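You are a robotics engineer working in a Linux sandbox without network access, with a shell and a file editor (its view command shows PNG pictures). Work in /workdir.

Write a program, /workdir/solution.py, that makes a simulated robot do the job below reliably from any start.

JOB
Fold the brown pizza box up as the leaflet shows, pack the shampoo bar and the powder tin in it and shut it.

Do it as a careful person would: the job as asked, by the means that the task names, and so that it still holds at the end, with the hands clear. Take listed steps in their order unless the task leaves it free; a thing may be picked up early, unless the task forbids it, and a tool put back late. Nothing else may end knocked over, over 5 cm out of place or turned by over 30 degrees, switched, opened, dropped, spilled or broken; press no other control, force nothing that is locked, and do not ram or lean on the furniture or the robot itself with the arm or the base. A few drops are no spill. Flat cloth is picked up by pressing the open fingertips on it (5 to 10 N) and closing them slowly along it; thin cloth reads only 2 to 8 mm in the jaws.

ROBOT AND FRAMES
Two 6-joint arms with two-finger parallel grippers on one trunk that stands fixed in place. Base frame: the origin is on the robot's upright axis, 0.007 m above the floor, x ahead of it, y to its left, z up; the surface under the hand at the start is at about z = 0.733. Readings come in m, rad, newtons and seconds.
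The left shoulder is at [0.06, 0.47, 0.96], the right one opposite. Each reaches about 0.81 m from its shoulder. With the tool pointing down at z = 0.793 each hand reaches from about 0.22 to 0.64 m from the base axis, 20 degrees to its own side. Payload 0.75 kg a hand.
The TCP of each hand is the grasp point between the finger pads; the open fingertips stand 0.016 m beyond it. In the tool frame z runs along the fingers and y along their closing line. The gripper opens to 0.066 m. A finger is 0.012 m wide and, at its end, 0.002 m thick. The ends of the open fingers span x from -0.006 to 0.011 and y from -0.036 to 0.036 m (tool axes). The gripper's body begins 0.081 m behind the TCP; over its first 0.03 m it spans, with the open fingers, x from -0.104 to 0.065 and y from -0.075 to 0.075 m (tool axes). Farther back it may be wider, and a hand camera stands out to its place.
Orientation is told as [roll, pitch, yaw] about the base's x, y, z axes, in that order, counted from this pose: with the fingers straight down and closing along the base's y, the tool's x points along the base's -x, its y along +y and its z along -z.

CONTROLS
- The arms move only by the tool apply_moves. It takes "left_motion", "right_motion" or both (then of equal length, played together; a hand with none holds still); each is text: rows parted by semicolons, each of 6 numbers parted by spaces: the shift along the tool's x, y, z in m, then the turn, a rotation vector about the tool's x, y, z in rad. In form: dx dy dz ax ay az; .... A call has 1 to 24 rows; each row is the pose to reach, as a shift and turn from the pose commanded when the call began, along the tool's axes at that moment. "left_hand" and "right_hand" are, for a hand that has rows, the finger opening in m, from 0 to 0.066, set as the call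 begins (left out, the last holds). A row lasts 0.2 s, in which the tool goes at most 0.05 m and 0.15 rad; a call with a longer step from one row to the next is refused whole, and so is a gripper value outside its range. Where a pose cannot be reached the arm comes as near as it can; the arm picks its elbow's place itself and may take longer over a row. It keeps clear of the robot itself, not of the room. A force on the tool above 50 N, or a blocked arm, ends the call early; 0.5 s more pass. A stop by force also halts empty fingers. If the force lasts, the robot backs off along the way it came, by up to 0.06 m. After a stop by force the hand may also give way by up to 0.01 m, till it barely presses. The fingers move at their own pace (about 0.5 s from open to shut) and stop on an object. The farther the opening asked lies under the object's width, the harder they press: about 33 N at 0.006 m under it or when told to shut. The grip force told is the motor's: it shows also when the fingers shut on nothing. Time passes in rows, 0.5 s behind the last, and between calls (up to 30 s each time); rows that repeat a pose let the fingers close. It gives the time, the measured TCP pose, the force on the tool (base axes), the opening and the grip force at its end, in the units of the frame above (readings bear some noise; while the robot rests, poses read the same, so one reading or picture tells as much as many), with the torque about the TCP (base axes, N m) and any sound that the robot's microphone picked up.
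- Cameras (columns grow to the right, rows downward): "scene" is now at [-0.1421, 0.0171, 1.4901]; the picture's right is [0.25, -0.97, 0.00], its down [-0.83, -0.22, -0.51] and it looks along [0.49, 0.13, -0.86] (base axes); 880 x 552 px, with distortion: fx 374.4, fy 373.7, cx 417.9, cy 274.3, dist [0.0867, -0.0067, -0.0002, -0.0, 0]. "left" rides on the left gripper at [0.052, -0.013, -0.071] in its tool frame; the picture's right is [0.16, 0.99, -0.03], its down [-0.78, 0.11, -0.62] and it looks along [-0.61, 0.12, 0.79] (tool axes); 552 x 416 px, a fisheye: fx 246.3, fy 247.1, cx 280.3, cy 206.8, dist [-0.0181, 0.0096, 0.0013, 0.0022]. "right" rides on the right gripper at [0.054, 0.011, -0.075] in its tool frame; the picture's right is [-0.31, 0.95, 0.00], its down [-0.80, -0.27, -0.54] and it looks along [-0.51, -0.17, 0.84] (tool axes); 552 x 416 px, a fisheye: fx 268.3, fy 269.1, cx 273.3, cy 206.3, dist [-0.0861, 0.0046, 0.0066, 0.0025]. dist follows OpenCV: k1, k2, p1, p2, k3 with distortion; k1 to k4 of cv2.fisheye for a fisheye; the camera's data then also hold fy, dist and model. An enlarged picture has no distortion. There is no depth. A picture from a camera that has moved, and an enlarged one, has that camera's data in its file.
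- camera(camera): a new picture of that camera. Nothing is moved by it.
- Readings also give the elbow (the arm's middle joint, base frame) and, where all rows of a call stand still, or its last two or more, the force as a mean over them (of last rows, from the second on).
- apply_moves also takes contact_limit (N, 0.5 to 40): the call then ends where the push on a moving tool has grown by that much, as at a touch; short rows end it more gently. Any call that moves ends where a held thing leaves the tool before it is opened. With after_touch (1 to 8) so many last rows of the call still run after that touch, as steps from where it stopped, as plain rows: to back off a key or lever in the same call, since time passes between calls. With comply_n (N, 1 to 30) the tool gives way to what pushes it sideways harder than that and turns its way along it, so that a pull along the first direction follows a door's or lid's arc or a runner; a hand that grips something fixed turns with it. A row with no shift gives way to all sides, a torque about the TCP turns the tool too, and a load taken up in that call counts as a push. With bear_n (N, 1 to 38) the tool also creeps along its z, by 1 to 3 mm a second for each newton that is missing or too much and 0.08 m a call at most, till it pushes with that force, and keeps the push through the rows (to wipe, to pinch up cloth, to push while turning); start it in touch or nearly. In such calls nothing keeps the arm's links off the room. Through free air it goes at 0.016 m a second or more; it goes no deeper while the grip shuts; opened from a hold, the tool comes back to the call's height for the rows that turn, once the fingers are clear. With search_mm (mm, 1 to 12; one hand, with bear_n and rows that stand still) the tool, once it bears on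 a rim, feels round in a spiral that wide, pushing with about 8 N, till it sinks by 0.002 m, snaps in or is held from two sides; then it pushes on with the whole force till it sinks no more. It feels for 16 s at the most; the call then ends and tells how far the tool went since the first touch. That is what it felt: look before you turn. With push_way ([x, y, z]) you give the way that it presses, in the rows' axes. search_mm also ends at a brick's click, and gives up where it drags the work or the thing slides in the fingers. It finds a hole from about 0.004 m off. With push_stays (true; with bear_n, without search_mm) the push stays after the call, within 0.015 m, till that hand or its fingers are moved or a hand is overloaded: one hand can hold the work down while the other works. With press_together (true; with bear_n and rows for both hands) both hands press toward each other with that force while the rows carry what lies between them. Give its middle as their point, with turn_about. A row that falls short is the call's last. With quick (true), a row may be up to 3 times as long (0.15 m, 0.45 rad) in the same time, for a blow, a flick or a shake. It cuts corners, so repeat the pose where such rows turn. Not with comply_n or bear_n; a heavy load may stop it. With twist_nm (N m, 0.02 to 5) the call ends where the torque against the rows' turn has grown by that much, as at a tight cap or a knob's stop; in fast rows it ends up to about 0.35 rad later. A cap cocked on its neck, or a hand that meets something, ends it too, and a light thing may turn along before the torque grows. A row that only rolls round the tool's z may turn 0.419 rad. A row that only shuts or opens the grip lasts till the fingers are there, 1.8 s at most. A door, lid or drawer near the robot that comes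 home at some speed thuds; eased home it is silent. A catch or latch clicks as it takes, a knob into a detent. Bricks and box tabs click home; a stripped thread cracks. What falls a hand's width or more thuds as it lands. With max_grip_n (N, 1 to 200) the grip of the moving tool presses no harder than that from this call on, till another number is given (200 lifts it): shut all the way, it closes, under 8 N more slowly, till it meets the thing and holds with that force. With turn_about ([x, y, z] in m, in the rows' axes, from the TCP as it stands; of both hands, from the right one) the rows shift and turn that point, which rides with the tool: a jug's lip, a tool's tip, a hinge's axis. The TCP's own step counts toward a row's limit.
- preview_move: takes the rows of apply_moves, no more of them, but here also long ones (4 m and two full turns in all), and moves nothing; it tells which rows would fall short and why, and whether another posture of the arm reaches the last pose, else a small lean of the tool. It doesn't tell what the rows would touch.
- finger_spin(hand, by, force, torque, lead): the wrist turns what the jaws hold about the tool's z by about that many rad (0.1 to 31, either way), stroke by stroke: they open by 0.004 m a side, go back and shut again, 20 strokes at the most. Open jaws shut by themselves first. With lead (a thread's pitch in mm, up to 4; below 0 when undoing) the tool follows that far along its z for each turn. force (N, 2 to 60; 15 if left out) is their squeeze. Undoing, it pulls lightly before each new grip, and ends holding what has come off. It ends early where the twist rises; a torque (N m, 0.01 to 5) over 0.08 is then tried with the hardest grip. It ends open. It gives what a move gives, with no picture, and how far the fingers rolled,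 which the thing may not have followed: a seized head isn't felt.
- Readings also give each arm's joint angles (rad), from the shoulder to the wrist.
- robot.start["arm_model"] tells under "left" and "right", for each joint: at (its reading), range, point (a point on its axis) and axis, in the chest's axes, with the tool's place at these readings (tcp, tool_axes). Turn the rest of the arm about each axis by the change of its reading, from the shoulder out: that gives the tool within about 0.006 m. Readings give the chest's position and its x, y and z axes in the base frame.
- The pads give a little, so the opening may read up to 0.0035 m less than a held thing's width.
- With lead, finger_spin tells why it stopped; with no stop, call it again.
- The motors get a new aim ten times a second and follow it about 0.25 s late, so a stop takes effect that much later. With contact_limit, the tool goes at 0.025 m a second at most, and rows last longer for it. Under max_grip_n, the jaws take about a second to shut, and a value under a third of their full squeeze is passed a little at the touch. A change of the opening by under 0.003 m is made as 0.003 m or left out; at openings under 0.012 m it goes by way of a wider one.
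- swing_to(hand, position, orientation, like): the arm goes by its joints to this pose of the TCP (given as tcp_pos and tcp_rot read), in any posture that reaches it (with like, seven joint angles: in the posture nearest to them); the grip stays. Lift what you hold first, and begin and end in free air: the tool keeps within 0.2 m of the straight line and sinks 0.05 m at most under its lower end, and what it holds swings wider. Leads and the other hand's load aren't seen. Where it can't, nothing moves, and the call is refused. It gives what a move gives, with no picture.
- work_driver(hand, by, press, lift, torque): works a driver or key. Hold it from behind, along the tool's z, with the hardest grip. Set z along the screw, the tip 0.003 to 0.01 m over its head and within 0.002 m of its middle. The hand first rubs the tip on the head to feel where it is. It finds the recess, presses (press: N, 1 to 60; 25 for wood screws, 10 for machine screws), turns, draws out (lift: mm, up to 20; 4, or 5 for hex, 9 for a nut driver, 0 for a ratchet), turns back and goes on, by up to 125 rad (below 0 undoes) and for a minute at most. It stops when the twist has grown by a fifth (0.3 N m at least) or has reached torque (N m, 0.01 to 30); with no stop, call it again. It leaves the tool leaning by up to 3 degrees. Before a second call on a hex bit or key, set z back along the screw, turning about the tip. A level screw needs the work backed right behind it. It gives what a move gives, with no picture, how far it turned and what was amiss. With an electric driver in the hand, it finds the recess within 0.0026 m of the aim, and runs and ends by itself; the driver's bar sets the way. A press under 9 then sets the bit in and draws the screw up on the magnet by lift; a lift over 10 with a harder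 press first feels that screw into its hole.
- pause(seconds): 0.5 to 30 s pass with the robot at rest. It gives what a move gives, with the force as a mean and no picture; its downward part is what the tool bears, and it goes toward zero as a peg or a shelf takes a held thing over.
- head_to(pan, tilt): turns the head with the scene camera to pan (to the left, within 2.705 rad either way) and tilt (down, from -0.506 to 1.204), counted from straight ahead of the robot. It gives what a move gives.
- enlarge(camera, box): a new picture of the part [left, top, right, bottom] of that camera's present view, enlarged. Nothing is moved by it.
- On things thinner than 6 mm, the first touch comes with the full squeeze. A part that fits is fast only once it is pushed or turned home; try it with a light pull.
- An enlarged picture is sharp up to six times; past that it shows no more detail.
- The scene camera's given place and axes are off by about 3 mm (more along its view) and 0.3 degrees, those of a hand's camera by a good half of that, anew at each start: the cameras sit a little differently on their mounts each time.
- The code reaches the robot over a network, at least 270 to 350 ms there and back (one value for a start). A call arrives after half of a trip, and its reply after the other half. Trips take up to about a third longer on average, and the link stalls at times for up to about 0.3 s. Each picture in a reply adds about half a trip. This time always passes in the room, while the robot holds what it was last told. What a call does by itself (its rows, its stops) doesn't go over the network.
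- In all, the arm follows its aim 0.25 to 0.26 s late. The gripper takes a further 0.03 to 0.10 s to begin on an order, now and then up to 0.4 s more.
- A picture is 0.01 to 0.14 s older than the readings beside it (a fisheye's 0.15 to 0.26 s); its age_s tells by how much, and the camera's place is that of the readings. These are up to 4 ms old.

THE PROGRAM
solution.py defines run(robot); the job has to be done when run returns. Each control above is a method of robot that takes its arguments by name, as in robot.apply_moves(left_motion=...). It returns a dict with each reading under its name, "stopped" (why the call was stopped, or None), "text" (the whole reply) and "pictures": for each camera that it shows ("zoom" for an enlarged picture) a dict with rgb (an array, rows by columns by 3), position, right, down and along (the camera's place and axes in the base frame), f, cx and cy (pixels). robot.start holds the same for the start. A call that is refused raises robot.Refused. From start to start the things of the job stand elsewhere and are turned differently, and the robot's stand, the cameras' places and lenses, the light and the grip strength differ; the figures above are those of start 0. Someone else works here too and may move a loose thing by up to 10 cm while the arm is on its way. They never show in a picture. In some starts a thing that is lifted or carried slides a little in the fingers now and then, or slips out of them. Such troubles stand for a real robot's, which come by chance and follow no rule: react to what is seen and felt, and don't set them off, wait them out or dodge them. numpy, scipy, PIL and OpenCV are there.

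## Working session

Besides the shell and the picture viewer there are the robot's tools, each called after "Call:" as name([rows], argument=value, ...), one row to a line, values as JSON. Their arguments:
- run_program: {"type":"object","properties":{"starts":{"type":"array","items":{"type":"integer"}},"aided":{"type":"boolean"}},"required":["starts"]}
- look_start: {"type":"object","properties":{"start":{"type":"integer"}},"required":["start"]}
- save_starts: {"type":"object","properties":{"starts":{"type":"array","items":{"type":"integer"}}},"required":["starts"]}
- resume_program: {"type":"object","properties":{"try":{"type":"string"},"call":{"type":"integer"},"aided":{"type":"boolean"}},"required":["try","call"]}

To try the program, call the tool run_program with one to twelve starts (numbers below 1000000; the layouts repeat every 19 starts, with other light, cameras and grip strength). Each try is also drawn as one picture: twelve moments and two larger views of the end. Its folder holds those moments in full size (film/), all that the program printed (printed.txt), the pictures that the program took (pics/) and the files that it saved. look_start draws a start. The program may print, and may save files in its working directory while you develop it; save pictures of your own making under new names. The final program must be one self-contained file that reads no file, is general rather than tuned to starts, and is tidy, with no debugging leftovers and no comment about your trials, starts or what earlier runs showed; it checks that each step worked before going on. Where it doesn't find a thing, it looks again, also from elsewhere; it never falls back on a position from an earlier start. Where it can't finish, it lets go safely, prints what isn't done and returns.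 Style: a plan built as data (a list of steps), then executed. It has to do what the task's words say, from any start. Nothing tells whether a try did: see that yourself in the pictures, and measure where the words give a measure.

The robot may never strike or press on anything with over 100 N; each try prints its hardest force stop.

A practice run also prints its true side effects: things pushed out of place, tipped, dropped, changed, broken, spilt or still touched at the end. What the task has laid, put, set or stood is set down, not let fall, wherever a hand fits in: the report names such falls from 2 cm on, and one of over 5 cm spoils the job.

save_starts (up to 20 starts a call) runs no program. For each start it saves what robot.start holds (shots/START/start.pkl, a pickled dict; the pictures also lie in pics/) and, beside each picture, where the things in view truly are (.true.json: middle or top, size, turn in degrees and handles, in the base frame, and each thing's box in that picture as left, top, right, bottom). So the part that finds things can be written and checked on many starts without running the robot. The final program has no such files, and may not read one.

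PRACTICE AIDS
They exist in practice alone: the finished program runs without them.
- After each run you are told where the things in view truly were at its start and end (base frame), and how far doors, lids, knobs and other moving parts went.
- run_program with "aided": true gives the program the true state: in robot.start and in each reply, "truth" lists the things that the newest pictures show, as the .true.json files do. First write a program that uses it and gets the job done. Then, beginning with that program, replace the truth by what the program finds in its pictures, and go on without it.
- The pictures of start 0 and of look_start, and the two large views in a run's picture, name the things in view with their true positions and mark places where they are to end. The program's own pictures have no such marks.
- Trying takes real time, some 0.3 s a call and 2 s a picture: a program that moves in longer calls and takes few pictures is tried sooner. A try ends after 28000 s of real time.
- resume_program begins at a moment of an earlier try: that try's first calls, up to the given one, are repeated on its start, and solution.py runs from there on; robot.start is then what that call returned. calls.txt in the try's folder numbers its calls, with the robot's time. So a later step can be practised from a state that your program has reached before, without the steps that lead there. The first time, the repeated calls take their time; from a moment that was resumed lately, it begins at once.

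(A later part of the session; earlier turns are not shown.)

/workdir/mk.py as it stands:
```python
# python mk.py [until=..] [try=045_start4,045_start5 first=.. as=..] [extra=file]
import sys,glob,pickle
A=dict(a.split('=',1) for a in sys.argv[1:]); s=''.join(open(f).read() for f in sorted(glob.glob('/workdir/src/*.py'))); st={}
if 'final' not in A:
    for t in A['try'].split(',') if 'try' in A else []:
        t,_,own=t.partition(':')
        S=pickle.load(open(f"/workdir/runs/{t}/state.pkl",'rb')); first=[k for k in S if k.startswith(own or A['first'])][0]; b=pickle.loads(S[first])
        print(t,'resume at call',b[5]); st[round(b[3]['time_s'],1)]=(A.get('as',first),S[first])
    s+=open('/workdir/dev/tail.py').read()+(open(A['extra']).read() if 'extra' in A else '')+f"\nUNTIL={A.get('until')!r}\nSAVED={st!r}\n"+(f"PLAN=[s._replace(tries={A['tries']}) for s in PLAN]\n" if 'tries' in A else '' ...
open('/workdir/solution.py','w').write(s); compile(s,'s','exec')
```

View /workdir/v/a.jpg

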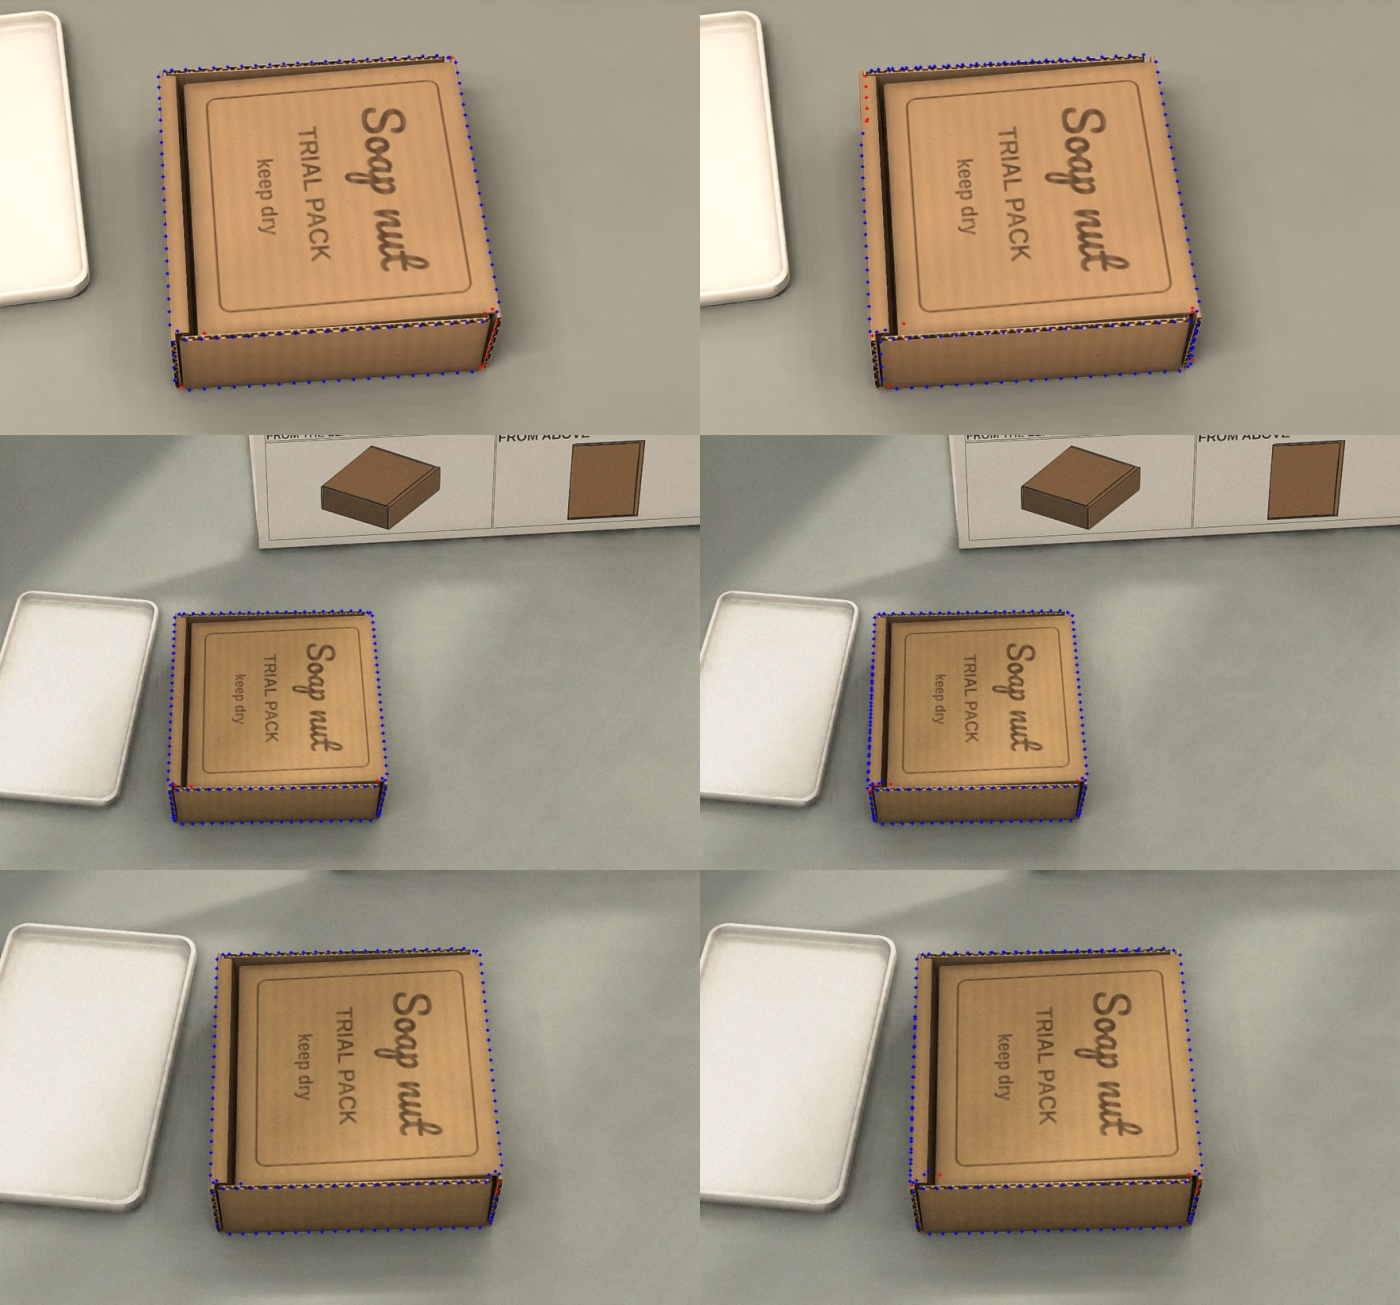

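```bash
cd /workdir && python mk.py && tail -3 solution.py
```

```text
UNTIL=None
SAVED={}
```

Call:
run_program(starts=[105,109,110,112,113,114,115,116,117,118], aided=true)

```text
start 105: the program ran to its end; ended at 1447 s after 706 calls; force stops 0; side effects: none; picture: runs/094_start105/film.png
truly, at the start (base frame, m): brown pizza box middle [0.449, -0.085, 0.748], turned 144.0 degrees; shampoo bar middle [0.378, 0.162, 0.76], turned -104.0 degrees; brown pizza box inside top [0.448, -0.086, 0.749], turned 144.0 degrees; powder tin middle [0.457, 0.185, 0.76], turned 168.0 degrees; brown pizza box right back ear middle [0.305, -0.103, 0.748], turned to 0.0 degrees (shut 90.0, open 0.0); brown pizza box right side middle [0.364, -0.022, 0.748], turned to -0.0 degrees (shut 90.0, open 0.0); brown pizza box right lid wing middle [0.254, -0.189, 0.748], turned to 0.0 degrees (shut 90.0, open 0.0); brown pizza box back wall middle [0.389, -0.166, 0.748], turned to -0.0 degrees (shut 90.0, open 0.0); brown pizza box lid middle [0.333, -0.243, 0.748], turned to 0.0 degrees (shut 90.0, open 0.0); goods tray middle [0.414, 0.156, 0.753], turned -82.0 degrees; brown pizza box right front ear middle [0.425, 0.06, 0.748], turned to -0.0 degrees (shut 90.0, open 0.0); brown pizza box lid flap middle [0.279, -0.316, 0.748], turned to 0.0 degrees (shut 90.0, open 0.0); brown pizza box front wall middle [0.509, -0.003, 0.748], turned to -0.0 degrees (shut 90.0, open 0.0); brown pizza box left back ear middle [0.475, -0.228, 0.748], turned to 0.0 degrees (shut 90.0, open 0.0); brown pizza box left lid wing middle [0.408, -0.302, 0.748], turned to 0.0 degrees (shut 90.0, open 0.0); brown pizza box left side middle [0.534, -0.147, 0.748], turned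 to -0.0 degrees (shut 90.0, open 0.0)
truly, at the end (base frame, m): brown pizza box middle [0.363, -0.038, 0.748], turned -174.0 degrees; shampoo bar middle [0.39, -0.042, 0.759], turned -84.0 degrees; brown pizza box inside top [0.363, -0.04, 0.749], turned -174.0 degrees; powder tin middle [0.327, -0.038, 0.759], turned -126.0 degrees
truly, parts that move: brown pizza box right back ear turns from 90 (shut) to 0 (open) degrees: 0 at the start, -11 to 152.6 on the way, 89.4 at the end; brown pizza box right side turns from 90 (shut) to 0 (open) degrees: -0 at the start, -0 to 139.3 on the way, 89.8 at the end; brown pizza box right lid wing turns from 90 (shut) to 0 (open) degrees: 0 at the start, -0.1 to 170.2 on the way, 93.1 at the end; brown pizza box back wall turns from 90 (shut) to 0 (open) degrees: -0 at the start, -2.6 to 90.5 on the way, 87.5 at the end; brown pizza box lid turns from 90 (shut) to 0 (open) degrees: 0 at the start, -2 to 94.9 on the way, 94.9 at the end; brown pizza box right front ear turns from 90 (shut) to 0 (open) degrees: -0 at the start, -11.1 to 150.5 on the way, 89.6 at the end; brown pizza box lid flap turns from 90 (shut) to 0 (open) degrees: 0 at the start, -13.7 to 116.7 on the way, 84.7 at the end; brown pizza box front wall turns from 90 (shut) to 0 (open) degrees: -0 at the start, -4.4 to 90.7 on the way, 89.4 at the end
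The box is folded, packed and shut.

start 109: the program ran to its end; ended at 1399 s after 706 calls; force stops 0; side effects: none; picture: runs/094_start109/film.png
truly, at the start (base frame, m): brown pizza box middle [0.416, -0.165, 0.749], turned 177.0 degrees; shampoo bar middle [0.34, 0.171, 0.762], turned -86.0 degrees; brown pizza box inside top [0.416, -0.167, 0.751], turned 177.0 degrees; powder tin middle [0.467, 0.171, 0.762], turned -63.0 degrees; brown pizza box right side middle [0.311, -0.159, 0.749], turned to -0.0 degrees (shut 90.0, open 0.0); brown pizza box right back ear middle [0.305, -0.259, 0.749], turned to 0.0 degrees (shut 90.0, open 0.0); brown pizza box back wall middle [0.41, -0.265, 0.749], turned to -0.0 degrees (shut 90.0, open 0.0); brown pizza box right lid wing middle [0.31, -0.358, 0.749], turned to 0.0 degrees (shut 90.0, open 0.0); brown pizza box front wall middle [0.422, -0.064, 0.749], turned to -0.0 degrees (shut 90.0, open 0.0); brown pizza box lid middle [0.405, -0.361, 0.749], turned to 0.0 degrees (shut 90.0, open 0.0); brown pizza box right front ear middle [0.316, -0.057, 0.749], turned to -0.0 degrees (shut 90.0, open 0.0); brown pizza box left side middle [0.522, -0.171, 0.749], turned to -0.0 degrees (shut 90.0, open 0.0); brown pizza box left back ear middle [0.516, -0.271, 0.749], turned to 0.0 degrees (shut 90.0, open 0.0); brown pizza box wall top middle [0.423, -0.037, 0.749], turned to -0.0 degrees (shut 90.0, open 0.0); goods tray middle [0.406, 0.175, 0.754], turned -96.0 degrees; brown pizza box inner wall middle [0.425, -0.01, 0.749], turned to 0.0 degrees (shut 90.0, open 0.0)
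truly, at the end (base frame, m): brown pizza box middle [0.378, -0.011, 0.749], turned -171.0 degrees; shampoo bar middle [0.356, -0.001, 0.761], turned -80.0 degrees; brown pizza box inside top [0.379, -0.013, 0.751], turned -171.0 degrees; powder tin middle [0.417, -0.021, 0.761], turned -68.0 degrees; laundry tub middle [0.556, 0.41, 0.792], turned -86.0 degrees; checked towel middle [0.58, 0.435, 0.78], its own corners [[0.49, 0.414, 0.753], [0.564, 0.35, 0.753], [0.68, 0.524, 0.852], [0.532, 0.37, 0.788]], 20% lying open; goods tray middle [0.404, 0.176, 0.754], turned -96.0 degrees
truly, parts that move: brown pizza box right side turns from 90 (shut) to 0 (open) degrees: -0 at the start, -0 to 134.4 on the way, 89.8 at the end; brown pizza box right back ear turns from 90 (shut) to 0 (open) degrees: 0 at the start, -2.8 to 153.8 on the way, 89.4 at the end; brown pizza box back wall turns from 90 (shut) to 0 (open) degrees: -0 at the start, -2.5 to 90.5 on the way, 87.5 at the end; brown pizza box right lid wing turns from 90 (shut) to 0 (open) degrees: 0 at the start, 0 to 165 on the way, 90.5 at the end; brown pizza box front wall turns from 90 (shut) to 0 (open) degrees: -0 at the start, -3.3 to 90.8 on the way, 89.4 at the end; brown pizza box lid turns from 90 (shut) to 0 (open) degrees: 0 at the start, -0.3 to 94.5 on the way, 94.5 at the end; brown pizza box right front ear turns from 90 (shut) to 0 (open) degrees: -0 at the start, -2.2 to 148.3 on the way, 89.6 at the end; brown pizza box left side turns from 90 (shut) to 0 (open) degrees: -0 at the start, -0 to 150.3 on the way, 89.8 at the end
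The box is folded, packed and shut.

start 110: the program ran to its end; ended at 1427 s after 707 calls; force stops 0; side effects: none; picture: runs/094_start110/film.png
truly, at the start (base frame, m): brown pizza box middle [0.413, -0.088, 0.733], turned -178.0 degrees; shampoo bar middle [0.457, 0.24, 0.745], turned 7.0 degrees; brown pizza box inside top [0.413, -0.089, 0.734], turned -178.0 degrees; powder tin middle [0.378, 0.234, 0.746], turned 151.0 degrees; brown pizza box right side middle [0.308, -0.091, 0.733], turned to -0.0 degrees (shut 90.0, open 0.0); goods tray middle [0.425, 0.244, 0.737], turned 74.0 degrees; brown pizza box right front ear middle [0.304, 0.011, 0.733], turned to -0.0 degrees (shut 90.0, open 0.0); brown pizza box right back ear middle [0.311, -0.191, 0.733], turned to 0.0 degrees (shut 90.0, open 0.0); brown pizza box front wall middle [0.41, 0.013, 0.733], turned to -0.0 degrees (shut 90.0, open 0.0); brown pizza box back wall middle [0.417, -0.188, 0.733], turned to -0.0 degrees (shut 90.0, open 0.0); brown pizza box wall top middle [0.409, 0.04, 0.733], turned to -0.0 degrees (shut 90.0, open 0.0); brown pizza box inner wall middle [0.408, 0.067, 0.733], turned to 0.0 degrees (shut 90.0, open 0.0); brown pizza box left side middle [0.519, -0.084, 0.733], turned to -0.0 degrees (shut 90.0, open 0.0); brown pizza box left front ear middle [0.515, 0.018, 0.733], turned to -0.0 degrees (shut 90.0, open 0.0); brown pizza box right lid wing middle [0.325, -0.29, 0.733], turned to 0.0 degrees (shut 90.0, open 0.0); brown pizza box left back ear middle [0.522, -0.184, 0.733], turned to 0.0 degrees (shut 90.0, open 0.0)
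truly, at the end (base frame, m): brown pizza box middle [0.373, -0.039, 0.733], turned -179.0 degrees; brown pizza box inside top [0.373, -0.041, 0.734], turned -179.0 degrees; powder tin middle [0.342, -0.036, 0.745], turned 108.0 degrees; laundry tub middle [0.597, 0.442, 0.774], turned -90.0 degrees; checked towel middle [0.619, 0.464, 0.764], its own corners [[0.514, 0.451, 0.736], [0.584, 0.367, 0.742], [0.75, 0.558, 0.817], [0.548, 0.433, 0.803]], 18% lying open; goods tray middle [0.425, 0.244, 0.737], turned 74.0 degrees
truly, parts that move: brown pizza box right side turns from 90 (shut) to 0 (open) degrees: -0 at the start, -0 to 141.8 on the way, 89.8 at the end; brown pizza box right front ear turns from 90 (shut) to 0 (open) degrees: -0 at the start, -17.4 to 149 on the way, 89.6 at the end; brown pizza box right back ear turns from 90 (shut) to 0 (open) degrees: 0 at the start, -17.4 to 153.7 on the way, 89.4 at the end; brown pizza box front wall turns from 90 (shut) to 0 (open) degrees: -0 at the start, -3 to 90.7 on the way, 89.4 at the end; brown pizza box back wall turns from 90 (shut) to 0 (open) degrees: -0 at the start, -2.7 to 90.6 on the way, 87.5 at the end; brown pizza box wall top turns from 90 (shut) to 0 (open) degrees: -0 at the start, -0 to 97.5 on the way, 94.8 at the end; brown pizza box inner wall turns from 90 (shut) to 0 (open) degrees: 0 at the start, 0 to 110.3 on the way, 84.3 at the end; brown pizza box left side turns from 90 (shut) to 0 (open) degrees: -0 at the start, -0 to 146.4 on the way, 89.8 at the end
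The box is folded, packed and shut.

start 112: the program ran to its end; ended at 913 s after 476 calls; force stops 0; side effects: none; picture: runs/094_start112/film.png
truly, at the start (base frame, m): brown pizza box middle [0.448, -0.227, 0.737], turned -152.0 degrees; shampoo bar middle [0.377, 0.07, 0.75], turned -54.0 degrees; brown pizza box inside top [0.448, -0.229, 0.738], turned -152.0 degrees; powder tin middle [0.473, 0.06, 0.749], turned 175.0 degrees; goods tray middle [0.421, 0.056, 0.741], turned -95.0 degrees; brown pizza box inner wall middle [0.375, -0.09, 0.737], turned to 0.0 degrees (shut 90.0, open 0.0); brown pizza box right back ear middle [0.401, -0.365, 0.737], turned to 0.0 degrees (shut 90.0, open 0.0); brown pizza box wall top middle [0.388, -0.114, 0.737], turned to -0.0 degrees (shut 90.0, open 0.0); brown pizza box back wall middle [0.495, -0.316, 0.737], turned to -0.0 degrees (shut 90.0, open 0.0); brown pizza box right side middle [0.354, -0.276, 0.737], turned to -0.0 degrees (shut 90.0, open 0.0); brown pizza box front wall middle [0.401, -0.138, 0.737], turned to -0.0 degrees (shut 90.0, open 0.0); brown pizza box right lid wing middle [0.456, -0.448, 0.737], turned to 0.0 degrees (shut 90.0, open 0.0); brown pizza box left front ear middle [0.493, -0.087, 0.737], turned to -0.0 degrees (shut 90.0, open 0.0); brown pizza box lid middle [0.539, -0.401, 0.737], turned to 0.0 degrees (shut 90.0, open 0.0); brown pizza box right front ear middle [0.307, -0.186, 0.737], turned to -0.0 degrees (shut 90.0, open 0.0); brown pizza box left back ear middle [0.588, -0.267, 0.737], turned to 0.0 degrees (shut 90.0, open 0.0)
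truly, at the end (base frame, m): brown pizza box middle [0.349, -0.175, 0.737], turned 135.0 degrees; shampoo bar middle [0.377, 0.07, 0.75], turned -54.0 degrees; brown pizza box inside top [0.348, -0.176, 0.738], turned 135.0 degrees; powder tin middle [0.473, 0.06, 0.749], turned 175.0 degrees; brown pizza box left lid wing middle [0.276, -0.383, 0.737], turned to 0.1 degrees (shut 90.0, open 0.0); brown pizza box left back ear middle [0.337, -0.272, 0.766], turned to 80.6 degrees (shut 90.0, open 0.0); brown pizza box lid flap middle [0.146, -0.378, 0.737], turned to 0.1 degrees (shut 90.0, open 0.0); brown pizza box lid middle [0.211, -0.314, 0.737], turned to 0.0 degrees (shut 90.0, open 0.0); brown pizza box left side middle [0.41, -0.236, 0.761], turned to 78.1 degrees (shut 90.0, open 0.0); brown pizza box back wall middle [0.278, -0.246, 0.737], turned to -0.0 degrees (shut 90.0, open 0.0); brown pizza box right back ear middle [0.251, -0.187, 0.766], turned to 79.6 degrees (shut 90.0, open 0.0); brown pizza box right lid wing middle [0.141, -0.248, 0.737], turned to 0.1 degrees (shut 90.0, open 0.0); checked towel middle [0.613, 0.347, 0.766], its own corners [[0.53, 0.32, 0.74], [0.596, 0.255, 0.752], [0.736, 0.432, 0.81], [0.549, 0.301, 0.779]], 18% lying open; laundry tub middle [0.594, 0.321, 0.78], turned -85.0 degrees
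truly, parts that move: brown pizza box inner wall turns from 90 (shut) to 0 (open) degrees: 0 at the start, 0 to 13.1 on the way, 0.8 at the end; brown pizza box right back ear turns from 90 (shut) to 0 (open) degrees: 0 at the start, -16.9 to 153.7 on the way, 79.6 at the end; brown pizza box wall top turns from 90 (shut) to 0 (open) degrees: -0 at the start, -0.1 to 97.3 on the way, 55.8 at the end; brown pizza box back wall turns from 90 (shut) to 0 (open) degrees: -0 at the start, -1.9 to 0.7 on the way, -0 at the end; brown pizza box right side turns from 90 (shut) to 0 (open) degrees: -0 at the start, -0 to 142.4 on the way, 78 at the end; brown pizza box front wall turns from 90 (shut) to 0 (open) degrees: -0 at the start, -2.7 to 90.8 on the way, 51.2 at the end; brown pizza box right lid wing turns from 90 (shut) to 0 (open) degrees: 0 at the start, 0 to 0.1 on the way, 0.1 at the end; brown pizza box left front ear turns from 90 (shut) to 0 (open) degrees: -0 at the start, -16.8 to 153.6 on the way, 80.3 at the end
Trying to roll and lock the front wall: the right hand did not get where it was sent.
Trying to roll and lock the front wall: the box is not to be made out.
Trying to roll and lock the front wall: the box is not to be made out.
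Trying to roll and lock the front wall: the box is not to be made out.
Not done: roll and lock the front wall; raise the back wall; fold the near wing; fold the far wing; crease the far wing; crease the near wing; raise the back wall anew; fold the flap; see that the front wall holds; pack the bar; pack the tin; crease the lid; shut the lid.

start 113: the program ran to its end; ended at 1426 s after 708 calls; force stops 0; side effects: none; picture: runs/094_start113/film.png
truly, at the start (base frame, m): brown pizza box middle [0.345, -0.057, 0.734], turned -154.0 degrees; shampoo bar middle [0.298, 0.353, 0.747], turned -17.0 degrees; brown pizza box inside top [0.346, -0.059, 0.736], turned -154.0 degrees; powder tin middle [0.415, 0.307, 0.747], turned 126.0 degrees; brown pizza box right side middle [0.25, -0.103, 0.734], turned to -0.0 degrees (shut 90.0, open 0.0); brown pizza box right front ear middle [0.206, -0.011, 0.734], turned to -0.0 degrees (shut 90.0, open 0.0); brown pizza box front wall middle [0.301, 0.034, 0.734], turned to -0.0 degrees (shut 90.0, open 0.0); brown pizza box wall top middle [0.289, 0.058, 0.734], turned to -0.0 degrees (shut 90.0, open 0.0); brown pizza box inner wall middle [0.278, 0.083, 0.734], turned to 0.0 degrees (shut 90.0, open 0.0); brown pizza box right back ear middle [0.294, -0.193, 0.734], turned to 0.0 degrees (shut 90.0, open 0.0); brown pizza box back wall middle [0.389, -0.148, 0.734], turned to -0.0 degrees (shut 90.0, open 0.0); goods tray middle [0.35, 0.326, 0.739], turned -100.0 degrees; brown pizza box left side middle [0.44, -0.011, 0.734], turned to -0.0 degrees (shut 90.0, open 0.0); brown pizza box left front ear middle [0.395, 0.081, 0.734], turned to -0.0 degrees (shut 90.0, open 0.0); brown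 pizza box left back ear middle [0.484, -0.101, 0.734], turned to 0.0 degrees (shut 90.0, open 0.0); laundry tub middle [0.483, 0.549, 0.774], turned -77.0 degrees
truly, at the end (base frame, m): brown pizza box middle [0.373, -0.049, 0.734], turned -177.0 degrees; brown pizza box inside top [0.373, -0.05, 0.736], turned -177.0 degrees; powder tin middle [0.409, -0.076, 0.746], turned 85.0 degrees; laundry tub middle [0.483, 0.549, 0.774], turned -77.0 degrees; checked towel middle [0.5, 0.581, 0.764], its own corners [[0.415, 0.548, 0.737], [0.496, 0.474, 0.749], [0.605, 0.696, 0.824], [0.437, 0.527, 0.798]], 17% lying open; goods tray middle [0.35, 0.326, 0.739], turned -100.0 degrees
truly, parts that move: brown pizza box right side turns from 90 (shut) to 0 (open) degrees: -0 at the start, -0 to 136.7 on the way, 89.6 at the end; brown pizza box right front ear turns from 90 (shut) to 0 (open) degrees: -0 at the start, -5.7 to 149.5 on the way, 89.6 at the end; brown pizza box front wall turns from 90 (shut) to 0 (open) degrees: -0 at the start, -2.7 to 90.6 on the way, 89.4 at the end; brown pizza box wall top turns from 90 (shut) to 0 (open) degrees: -0 at the start, -0.1 to 96.9 on the way, 93 at the end; brown pizza box inner wall turns from 90 (shut) to 0 (open) degrees: 0 at the start, 0 to 109.1 on the way, 86.2 at the end; brown pizza box right back ear turns from 90 (shut) to 0 (open) degrees: 0 at the start, -5.7 to 153.9 on the way, 89.4 at the end; brown pizza box back wall turns from 90 (shut) to 0 (open) degrees: -0 at the start, -2.5 to 90.6 on the way, 87.5 at the end; brown pizza box left side turns from 90 (shut) to 0 (open) degrees: -0 at the start, -0 to 140.9 on the way, 89.6 at the end
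The box is folded, packed and shut.

start 114: the program ran to its end; ended at 1441 s after 696 calls; force stops 0; side effects: none; picture: runs/094_start114/film.png
truly, at the start (base frame, m): brown pizza box middle [0.433, -0.113, 0.735], turned 139.0 degrees; shampoo bar middle [0.553, 0.135, 0.748], turned -179.0 degrees; brown pizza box inside top [0.432, -0.115, 0.736], turned 139.0 degrees; powder tin middle [0.465, 0.15, 0.747], turned 108.0 degrees; brown pizza box back wall middle [0.366, -0.189, 0.735], turned to -0.0 degrees (shut 90.0, open 0.0); brown pizza box right back ear middle [0.287, -0.119, 0.735], turned to 0.0 degrees (shut 90.0, open 0.0); brown pizza box right side middle [0.354, -0.043, 0.735], turned to -0.0 degrees (shut 90.0, open 0.0); brown pizza box left back ear middle [0.445, -0.258, 0.735], turned to 0.0 degrees (shut 90.0, open 0.0); brown pizza box left side middle [0.512, -0.184, 0.735], turned to -0.0 degrees (shut 90.0, open 0.0); brown pizza box lid middle [0.303, -0.26, 0.735], turned to 0.0 degrees (shut 90.0, open 0.0); brown pizza box front wall middle [0.5, -0.038, 0.735], turned to -0.0 degrees (shut 90.0, open 0.0); brown pizza box right lid wing middle [0.229, -0.2, 0.735], turned to 0.0 degrees (shut 90.0, open 0.0); brown pizza box left lid wing middle [0.372, -0.326, 0.735], turned to 0.0 degrees (shut 90.0, open 0.0); brown pizza box wall top middle [0.518, -0.017, 0.735], turned to -0.0 degrees (shut 90.0, open 0.0); brown pizza box right front ear middle [0.422, 0.033, 0.735], turned to -0.0 degrees (shut 90.0, open 0.0); brown pizza box left front ear middle [0.58, -0.107, 0.735], turned to -0.0 degrees (shut 90.0, open 0.0)
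truly, at the end (base frame, m): brown pizza box middle [0.36, -0.039, 0.735], turned -177.0 degrees; shampoo bar middle [0.39, -0.029, 0.747], turned 96.0 degrees; brown pizza box inside top [0.36, -0.041, 0.736], turned -177.0 degrees; powder tin middle [0.329, -0.032, 0.746], turned 6.0 degrees
truly, parts that move: brown pizza box back wall turns from 90 (shut) to 0 (open) degrees: -0 at the start, -2.9 to 90.5 on the way, 87.5 at the end; brown pizza box right back ear turns from 90 (shut) to 0 (open) degrees: 0 at the start, -21.2 to 153.4 on the way, 89.4 at the end; brown pizza box right side turns from 90 (shut) to 0 (open) degrees: -0 at the start, -0 to 142.9 on the way, 89.8 at the end; brown pizza box left back ear turns from 90 (shut) to 0 (open) degrees: 0 at the start, -24.4 to 155.5 on the way, 89.4 at the end; brown pizza box left side turns from 90 (shut) to 0 (open) degrees: -0 at the start, -0 to 145.3 on the way, 89.8 at the end; brown pizza box lid turns from 90 (shut) to 0 (open) degrees: 0 at the start, -2.7 to 94.7 on the way, 94.7 at the end; brown pizza box front wall turns from 90 (shut) to 0 (open) degrees: -0 at the start, -2.9 to 91.1 on the way, 89.4 at the end; brown pizza box right lid wing turns from 90 (shut) to 0 (open) degrees: 0 at the start, 0 to 168.6 on the way, 93.4 at the end
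The box is folded, packed and shut.

start 115: the program ran to its end; ended at 1586 s after 805 calls; force stops 0; side effects: none; picture: runs/094_start115/film.png
truly, at the start (base frame, m): brown pizza box middle [0.339, -0.315, 0.747], turned 152.0 degrees; shampoo bar middle [0.501, -0.033, 0.759], turned 137.0 degrees; brown pizza box inside top [0.338, -0.317, 0.749], turned 152.0 degrees; powder tin middle [0.408, -0.048, 0.759], turned 92.0 degrees; brown pizza box back wall middle [0.292, -0.404, 0.747], turned to -0.0 degrees (shut 90.0, open 0.0); brown pizza box right back ear middle [0.199, -0.355, 0.747], turned to 0.0 degrees (shut 90.0, open 0.0); brown pizza box left back ear middle [0.386, -0.453, 0.747], turned to 0.0 degrees (shut 90.0, open 0.0); brown pizza box right side middle [0.246, -0.266, 0.747], turned to -0.0 degrees (shut 90.0, open 0.0); brown pizza box left side middle [0.433, -0.364, 0.747], turned to -0.0 degrees (shut 90.0, open 0.0); brown pizza box lid middle [0.248, -0.489, 0.747], turned to 0.0 degrees (shut 90.0, open 0.0); brown pizza box front wall middle [0.386, -0.226, 0.747], turned to -0.0 degrees (shut 90.0, open 0.0); brown pizza box right lid wing middle [0.162, -0.447, 0.747], turned to 0.0 degrees (shut 90.0, open 0.0); brown pizza box left lid wing middle [0.331, -0.536, 0.747], turned to 0.0 degrees (shut 90.0, open 0.0); brown pizza box wall top middle [0.399, -0.202, 0.747], turned to -0.0 degrees (shut 90.0, open 0.0); brown pizza box right front ear middle [0.293, -0.175, 0.747], turned to -0.0 degrees (shut 90.0, open 0.0); brown pizza box left front ear middle [0.48, -0.273, 0.747], turned to -0.0 degrees (shut 90.0, open 0.0)
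truly, at the end (base frame, m): brown pizza box middle [0.366, -0.176, 0.747], turned 167.0 degrees; shampoo bar middle [0.345, -0.162, 0.759], turned 77.0 degrees; brown pizza box inside top [0.365, -0.178, 0.749], turned 167.0 degrees; powder tin middle [0.399, -0.197, 0.758], turned 92.0 degrees; brown pizza box back wall middle [0.349, -0.252, 0.772], turned to 87.5 degrees (shut 90.0, open 0.0); brown pizza box left back ear middle [0.403, -0.26, 0.771], turned to 89.4 degrees (shut 90.0, open 0.0); brown pizza box right back ear middle [0.296, -0.236, 0.771], turned to 89.4 degrees (shut 90.0, open 0.0); brown pizza box lid middle [0.364, -0.183, 0.793], turned to 94.5 degrees (shut 90.0, open 0.0); brown pizza box left lid wing middle [0.44, -0.198, 0.774], turned to 90.0 degrees (shut 90.0, open 0.0); leaflet middle [0.645, -0.35, 0.879], turned -111.0 degrees; brown pizza box right lid wing middle [0.29, -0.164, 0.774], turned to 91.9 degrees (shut 90.0, open 0.0); brown pizza box left side middle [0.445, -0.194, 0.772], turned to 89.8 degrees (shut 90.0, open 0.0); brown pizza box right side middle [0.286, -0.159, 0.772], turned to 89.8 degrees (shut 90.0, open 0.0)
truly, parts that move: brown pizza box back wall turns from 90 (shut) to 0 (open) degrees: -0 at the start, -2.6 to 90.5 on the way, 87.5 at the end; brown pizza box right back ear turns from 90 (shut) to 0 (open) degrees: 0 at the start, -12.3 to 153.5 on the way, 89.4 at the end; brown pizza box left back ear turns from 90 (shut) to 0 (open) degrees: 0 at the start, -23.3 to 155.3 on the way, 89.4 at the end; brown pizza box right side turns from 90 (shut) to 0 (open) degrees: -0 at the start, -0 to 140.6 on the way, 89.8 at the end; brown pizza box left side turns from 90 (shut) to 0 (open) degrees: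 -0 at the start, -0 to 143.5 on the way, 89.8 at the end; brown pizza box lid turns from 90 (shut) to 0 (open) degrees: 0 at the start, -0.4 to 94.5 on the way, 94.5 at the end; brown pizza box front wall turns from 90 (shut) to 0 (open) degrees: -0 at the start, -2.8 to 90.7 on the way, 89.4 at the end; brown pizza box right lid wing turns from 90 (shut) to 0 (open) degrees: 0 at the start, 0 to 167.7 on the way, 91.9 at the end
Trying to roll and lock the front wall: the left hand did not get where it was sent.
Trying to crease the near wing: right hand out of reach, approached as far as the arm can: row 5 (row 5: the arm would meet the robot's body; short by 0.017 m and 0.0 rad).
Trying to crease the near wing: the box is not to be made out.
Trying to pack the bar: the bar has slipped out of the fingers.
The box is folded, packed and shut.

start 116: the program ran to its end; ended at 1433 s after 686 calls; force stops 0; side effects: none; picture: runs/094_start116/film.png
truly, at the start (base frame, m): brown pizza box middle [0.41, -0.067, 0.741], turned 177.0 degrees; shampoo bar middle [0.423, 0.24, 0.754], turned 81.0 degrees; brown pizza box inside top [0.41, -0.069, 0.742], turned 177.0 degrees; powder tin middle [0.528, 0.192, 0.752], turned -56.0 degrees; goods tray middle [0.478, 0.224, 0.745], turned -106.0 degrees; brown pizza box inner wall middle [0.419, 0.088, 0.741], turned to 0.0 degrees (shut 90.0, open 0.0); brown pizza box right side middle [0.304, -0.061, 0.741], turned to -0.0 degrees (shut 90.0, open 0.0); brown pizza box right back ear middle [0.299, -0.161, 0.741], turned to 0.0 degrees (shut 90.0, open 0.0); brown pizza box wall top middle [0.417, 0.061, 0.741], turned to -0.0 degrees (shut 90.0, open 0.0); brown pizza box right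 front ear middle [0.31, 0.041, 0.741], turned to -0.0 degrees (shut 90.0, open 0.0); brown pizza box front wall middle [0.416, 0.034, 0.741], turned to -0.0 degrees (shut 90.0, open 0.0); brown pizza box back wall middle [0.404, -0.167, 0.741], turned to -0.0 degrees (shut 90.0, open 0.0); brown pizza box right lid wing middle [0.304, -0.26, 0.741], turned to 0.0 degrees (shut 90.0, open 0.0); brown pizza box left front ear middle [0.521, 0.03, 0.741], turned to -0.0 degrees (shut 90.0, open 0.0); brown pizza box lid middle [0.399, -0.263, 0.741], turned to 0.0 degrees (shut 90.0, open 0.0); laundry tub middle [0.564, 0.444, 0.783], turned -90.0 degrees
truly, at the end (base frame, m): brown pizza box middle [0.368, -0.048, 0.741], turned -177.0 degrees; brown pizza box inside top [0.368, -0.05, 0.742], turned -177.0 degrees; powder tin middle [0.402, -0.058, 0.752], turned -53.0 degrees; laundry tub middle [0.564, 0.444, 0.783], turned -90.0 degrees; checked towel middle [0.588, 0.465, 0.766], its own corners [[0.5, 0.453, 0.744], [0.562, 0.376, 0.755], [0.712, 0.522, 0.809], [0.506, 0.431, 0.802]], 18% lying open; teal t-shirt middle [0.558, -0.74, 0.775], its own corners (two of the hem, then the upper outer ends) [[0.572, -0.822, 0.745], [0.554, -0.753, 0.745], [0.662, -0.693, 0.744], [0.484, -0.797, 0.744]], the middle of its top edge [0.583, -0.662, 0.749], 19% lying open; laundry tub middle [0.567, -0.748, 0.783], turned -90.0 degrees; goods tray middle [0.478, 0.223, 0.745], turned -106.0 degrees
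truly, parts that move: brown pizza box inner wall turns from 90 (shut) to 0 (open) degrees: 0 at the start, 0 to 107.4 on the way, 84.4 at the end; brown pizza box right side turns from 90 (shut) to 0 (open) degrees: -0 at the start, -0 to 139.9 on the way, 89.8 at the end; brown pizza box right back ear turns from 90 (shut) to 0 (open) degrees: 0 at the start, -10.6 to 154.4 on the way, 89.4 at the end; brown pizza box wall top turns from 90 (shut) to 0 (open) degrees: -0 at the start, -0.1 to 97 on the way, 94.7 at the end; brown pizza box right front ear turns from 90 (shut) to 0 (open) degrees: -0 at the start, -10.6 to 151.4 on the way, 89.6 at the end; brown pizza box front wall turns from 90 (shut) to 0 (open) degrees: -0 at the start, -2.8 to 90.7 on the way, 89.4 at the end; brown pizza box back wall turns from 90 (shut) to 0 (open) degrees: -0 at the start, -2.5 to 90.5 on the way, 87.5 at the end; brown pizza box right lid wing turns from 90 (shut) to 0 (open) degrees: 0 at the start, 0 to 166.4 on the way, 91.9 at the end
The box is folded, packed and shut.

start 117: the program ran to its end; ended at 1416 s after 693 calls; force stops 0; side effects: none; picture: runs/094_start117/film.png
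truly, at the start (base frame, m): brown pizza box middle [0.338, -0.251, 0.735], turned 169.0 degrees; shampoo bar middle [0.469, 0.029, 0.747], turned -21.0 degrees; brown pizza box inside top [0.338, -0.253, 0.736], turned 169.0 degrees; powder tin middle [0.381, -0.008, 0.746], turned -105.0 degrees; brown pizza box back wall middle [0.319, -0.35, 0.735], turned to -0.0 degrees (shut 90.0, open 0.0); brown pizza box left back ear middle [0.423, -0.37, 0.735], turned to 0.0 degrees (shut 90.0, open 0.0); brown pizza box left side middle [0.442, -0.272, 0.735], turned to -0.0 degrees (shut 90.0, open 0.0); brown pizza box lid middle [0.301, -0.444, 0.735], turned to 0.0 degrees (shut 90.0, open 0.0); brown pizza box left lid wing middle [0.394, -0.465, 0.735], turned to 0.0 degrees (shut 90.0, open 0.0); brown pizza box right back ear middle [0.216, -0.329, 0.735], turned to 0.0 degrees (shut 90.0, open 0.0); leaflet middle [0.622, -0.367, 0.866], turned -82.0 degrees; brown pizza box right side middle [0.235, -0.231, 0.735], turned to -0.0 degrees (shut 90.0, open 0.0); brown pizza box right lid wing middle [0.207, -0.429, 0.735], turned to 0.0 degrees (shut 90.0, open 0.0); brown pizza box front wall middle [0.358, -0.152, 0.735], turned to -0.0 degrees (shut 90.0, open 0.0); brown pizza box left front ear middle [0.462, -0.171, 0.735], turned to -0.0 degrees (shut 90.0, open 0.0); brown pizza box lid flap middle [0.283, -0.533, 0.735], turned to 0.0 degrees (shut 90.0, open 0.0)
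truly, at the end (base frame, m): brown pizza box middle [0.354, -0.145, 0.735], turned 176.0 degrees; shampoo bar middle [0.335, -0.137, 0.746], turned -89.0 degrees; brown pizza box inside top [0.354, -0.147, 0.736], turned 176.0 degrees; powder tin middle [0.389, -0.165, 0.746], turned -79.0 degrees; brown pizza box back wall middle [0.349, -0.222, 0.759], turned to 87.5 degrees (shut 90.0, open 0.0); brown pizza box right back ear middle [0.295, -0.215, 0.759], turned to 89.4 degrees (shut 90.0, open 0.0); leaflet middle [0.622, -0.367, 0.866], turned -82.0 degrees; brown pizza box left back ear middle [0.404, -0.222, 0.759], turned to 89.4 degrees (shut 90.0, open 0.0); brown pizza box lid middle [0.353, -0.152, 0.779], turned to 95.1 degrees (shut 90.0, open 0.0); checked towel middle [0.585, 0.288, 0.763], its own corners [[0.5, 0.272, 0.738], [0.553, 0.192, 0.755], [0.714, 0.371, 0.819], [0.537, 0.242, 0.776]], 17% lying open; brown pizza box right lid wing middle [0.278, -0.145, 0.761], turned to 93.3 degrees (shut 90.0, open 0.0); laundry tub middle [0.561, 0.265, 0.774], turned -91.0 degrees
truly, parts that move: brown pizza box back wall turns from 90 (shut) to 0 (open) degrees: -0 at the start, -2.4 to 90.5 on the way, 87.5 at the end; brown pizza box left back ear turns from 90 (shut) to 0 (open) degrees: 0 at the start, -31.5 to 156.2 on the way, 89.4 at the end; brown pizza box left side turns from 90 (shut) to 0 (open) degrees: -0 at the start, -0 to 147.8 on the way, 89.8 at the end; brown pizza box lid turns from 90 (shut) to 0 (open) degrees: 0 at the start, -0.1 to 95.1 on the way, 95.1 at the end; brown pizza box left lid wing turns from 90 (shut) to 0 (open) degrees: 0 at the start, -0.1 to 163.6 on the way, 90.6 at the end; brown pizza box right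 back ear turns from 90 (shut) to 0 (open) degrees: 0 at the start, -16.5 to 153.4 on the way, 89.4 at the end; brown pizza box right side turns from 90 (shut) to 0 (open) degrees: -0 at the start, -0 to 141.5 on the way, 89.8 at the end; brown pizza box right lid wing turns from 90 (shut) to 0 (open) degrees: 0 at the start, 0 to 169.4 on the way, 93.3 at the end
The box is folded, packed and shut.

start 118: the program ran to its end; ended at 1397 s after 684 calls; force stops 0; side effects: none; picture: runs/094_start118/film.png
truly, at the start (base frame, m): brown pizza box middle [0.344, -0.149, 0.746], turned 175.0 degrees; shampoo bar middle [0.433, 0.139, 0.759], turned 73.0 degrees; brown pizza box inside top [0.344, -0.151, 0.748], turned 175.0 degrees; powder tin middle [0.422, 0.228, 0.759], turned 35.0 degrees; brown pizza box inner wall middle [0.358, 0.005, 0.746], turned to 0.0 degrees (shut 90.0, open 0.0); brown pizza box wall top middle [0.356, -0.022, 0.746], turned to -0.0 degrees (shut 90.0, open 0.0); goods tray middle [0.444, 0.186, 0.751], turned 0.0 degrees; brown pizza box back wall middle [0.335, -0.25, 0.746], turned to -0.0 degrees (shut 90.0, open 0.0); brown pizza box front wall middle [0.353, -0.049, 0.746], turned to -0.0 degrees (shut 90.0, open 0.0); brown pizza box left back ear middle [0.44, -0.259, 0.746], turned to 0.0 degrees (shut 90.0, open 0.0); brown pizza box left side middle [0.449, -0.159, 0.746], turned to -0.0 degrees (shut 90.0, open 0.0); brown pizza box right front ear middle [0.248, -0.038, 0.746], turned to -0.0 degrees (shut 90.0, open 0.0); brown pizza box right back ear middle [0.23, -0.24, 0.746], turned to 0.0 degrees (shut 90.0, open 0.0); brown pizza box right side middle [0.239, -0.14, 0.746],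 turned to -0.0 degrees (shut 90.0, open 0.0); brown pizza box left front ear middle [0.458, -0.057, 0.746], turned to -0.0 degrees (shut 90.0, open 0.0); brown pizza box lid middle [0.326, -0.345, 0.746], turned to 0.0 degrees (shut 90.0, open 0.0)
truly, at the end (base frame, m): brown pizza box middle [0.385, -0.033, 0.746], turned -170.0 degrees; shampoo bar middle [0.36, -0.025, 0.758], turned 100.0 degrees; brown pizza box inside top [0.386, -0.035, 0.748], turned -170.0 degrees; powder tin middle [0.423, -0.063, 0.758], turned -1.0 degrees; laundry tub middle [0.637, 0.403, 0.786], turned -91.0 degrees; checked towel middle [0.653, 0.427, 0.777], its own corners [[0.564, 0.415, 0.75], [0.619, 0.329, 0.759], [0.772, 0.508, 0.829], [0.578, 0.393, 0.815]], 18% lying open
truly, parts that move: brown pizza box inner wall turns from 90 (shut) to 0 (open) degrees: 0 at the start, 0 to 110.3 on the way, 85.1 at the end; brown pizza box wall top turns from 90 (shut) to 0 (open) degrees: -0 at the start, -0.1 to 98.2 on the way, 94 at the end; brown pizza box back wall turns from 90 (shut) to 0 (open) degrees: -0 at the start, -2.6 to 90.5 on the way, 87.5 at the end; brown pizza box front wall turns from 90 (shut) to 0 (open) degrees: -0 at the start, -2.3 to 90.8 on the way, 89.4 at the end; brown pizza box left back ear turns from 90 (shut) to 0 (open) degrees: 0 at the start, -18.4 to 155 on the way, 89.4 at the end; brown pizza box left side turns from 90 (shut) to 0 (open) degrees: -0 at the start, -0 to 142.9 on the way, 89.7 at the end; brown pizza box right front ear turns from 90 (shut) to 0 (open) degrees: -0 at the start, -6.3 to 146.2 on the way, 89.6 at the end; brown pizza box right back ear turns from 90 (shut) to 0 (open) degrees: 0 at the start, -6.3 to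 154.4 on the way, 89.4 at the end
The box is folded, packed and shut.
```

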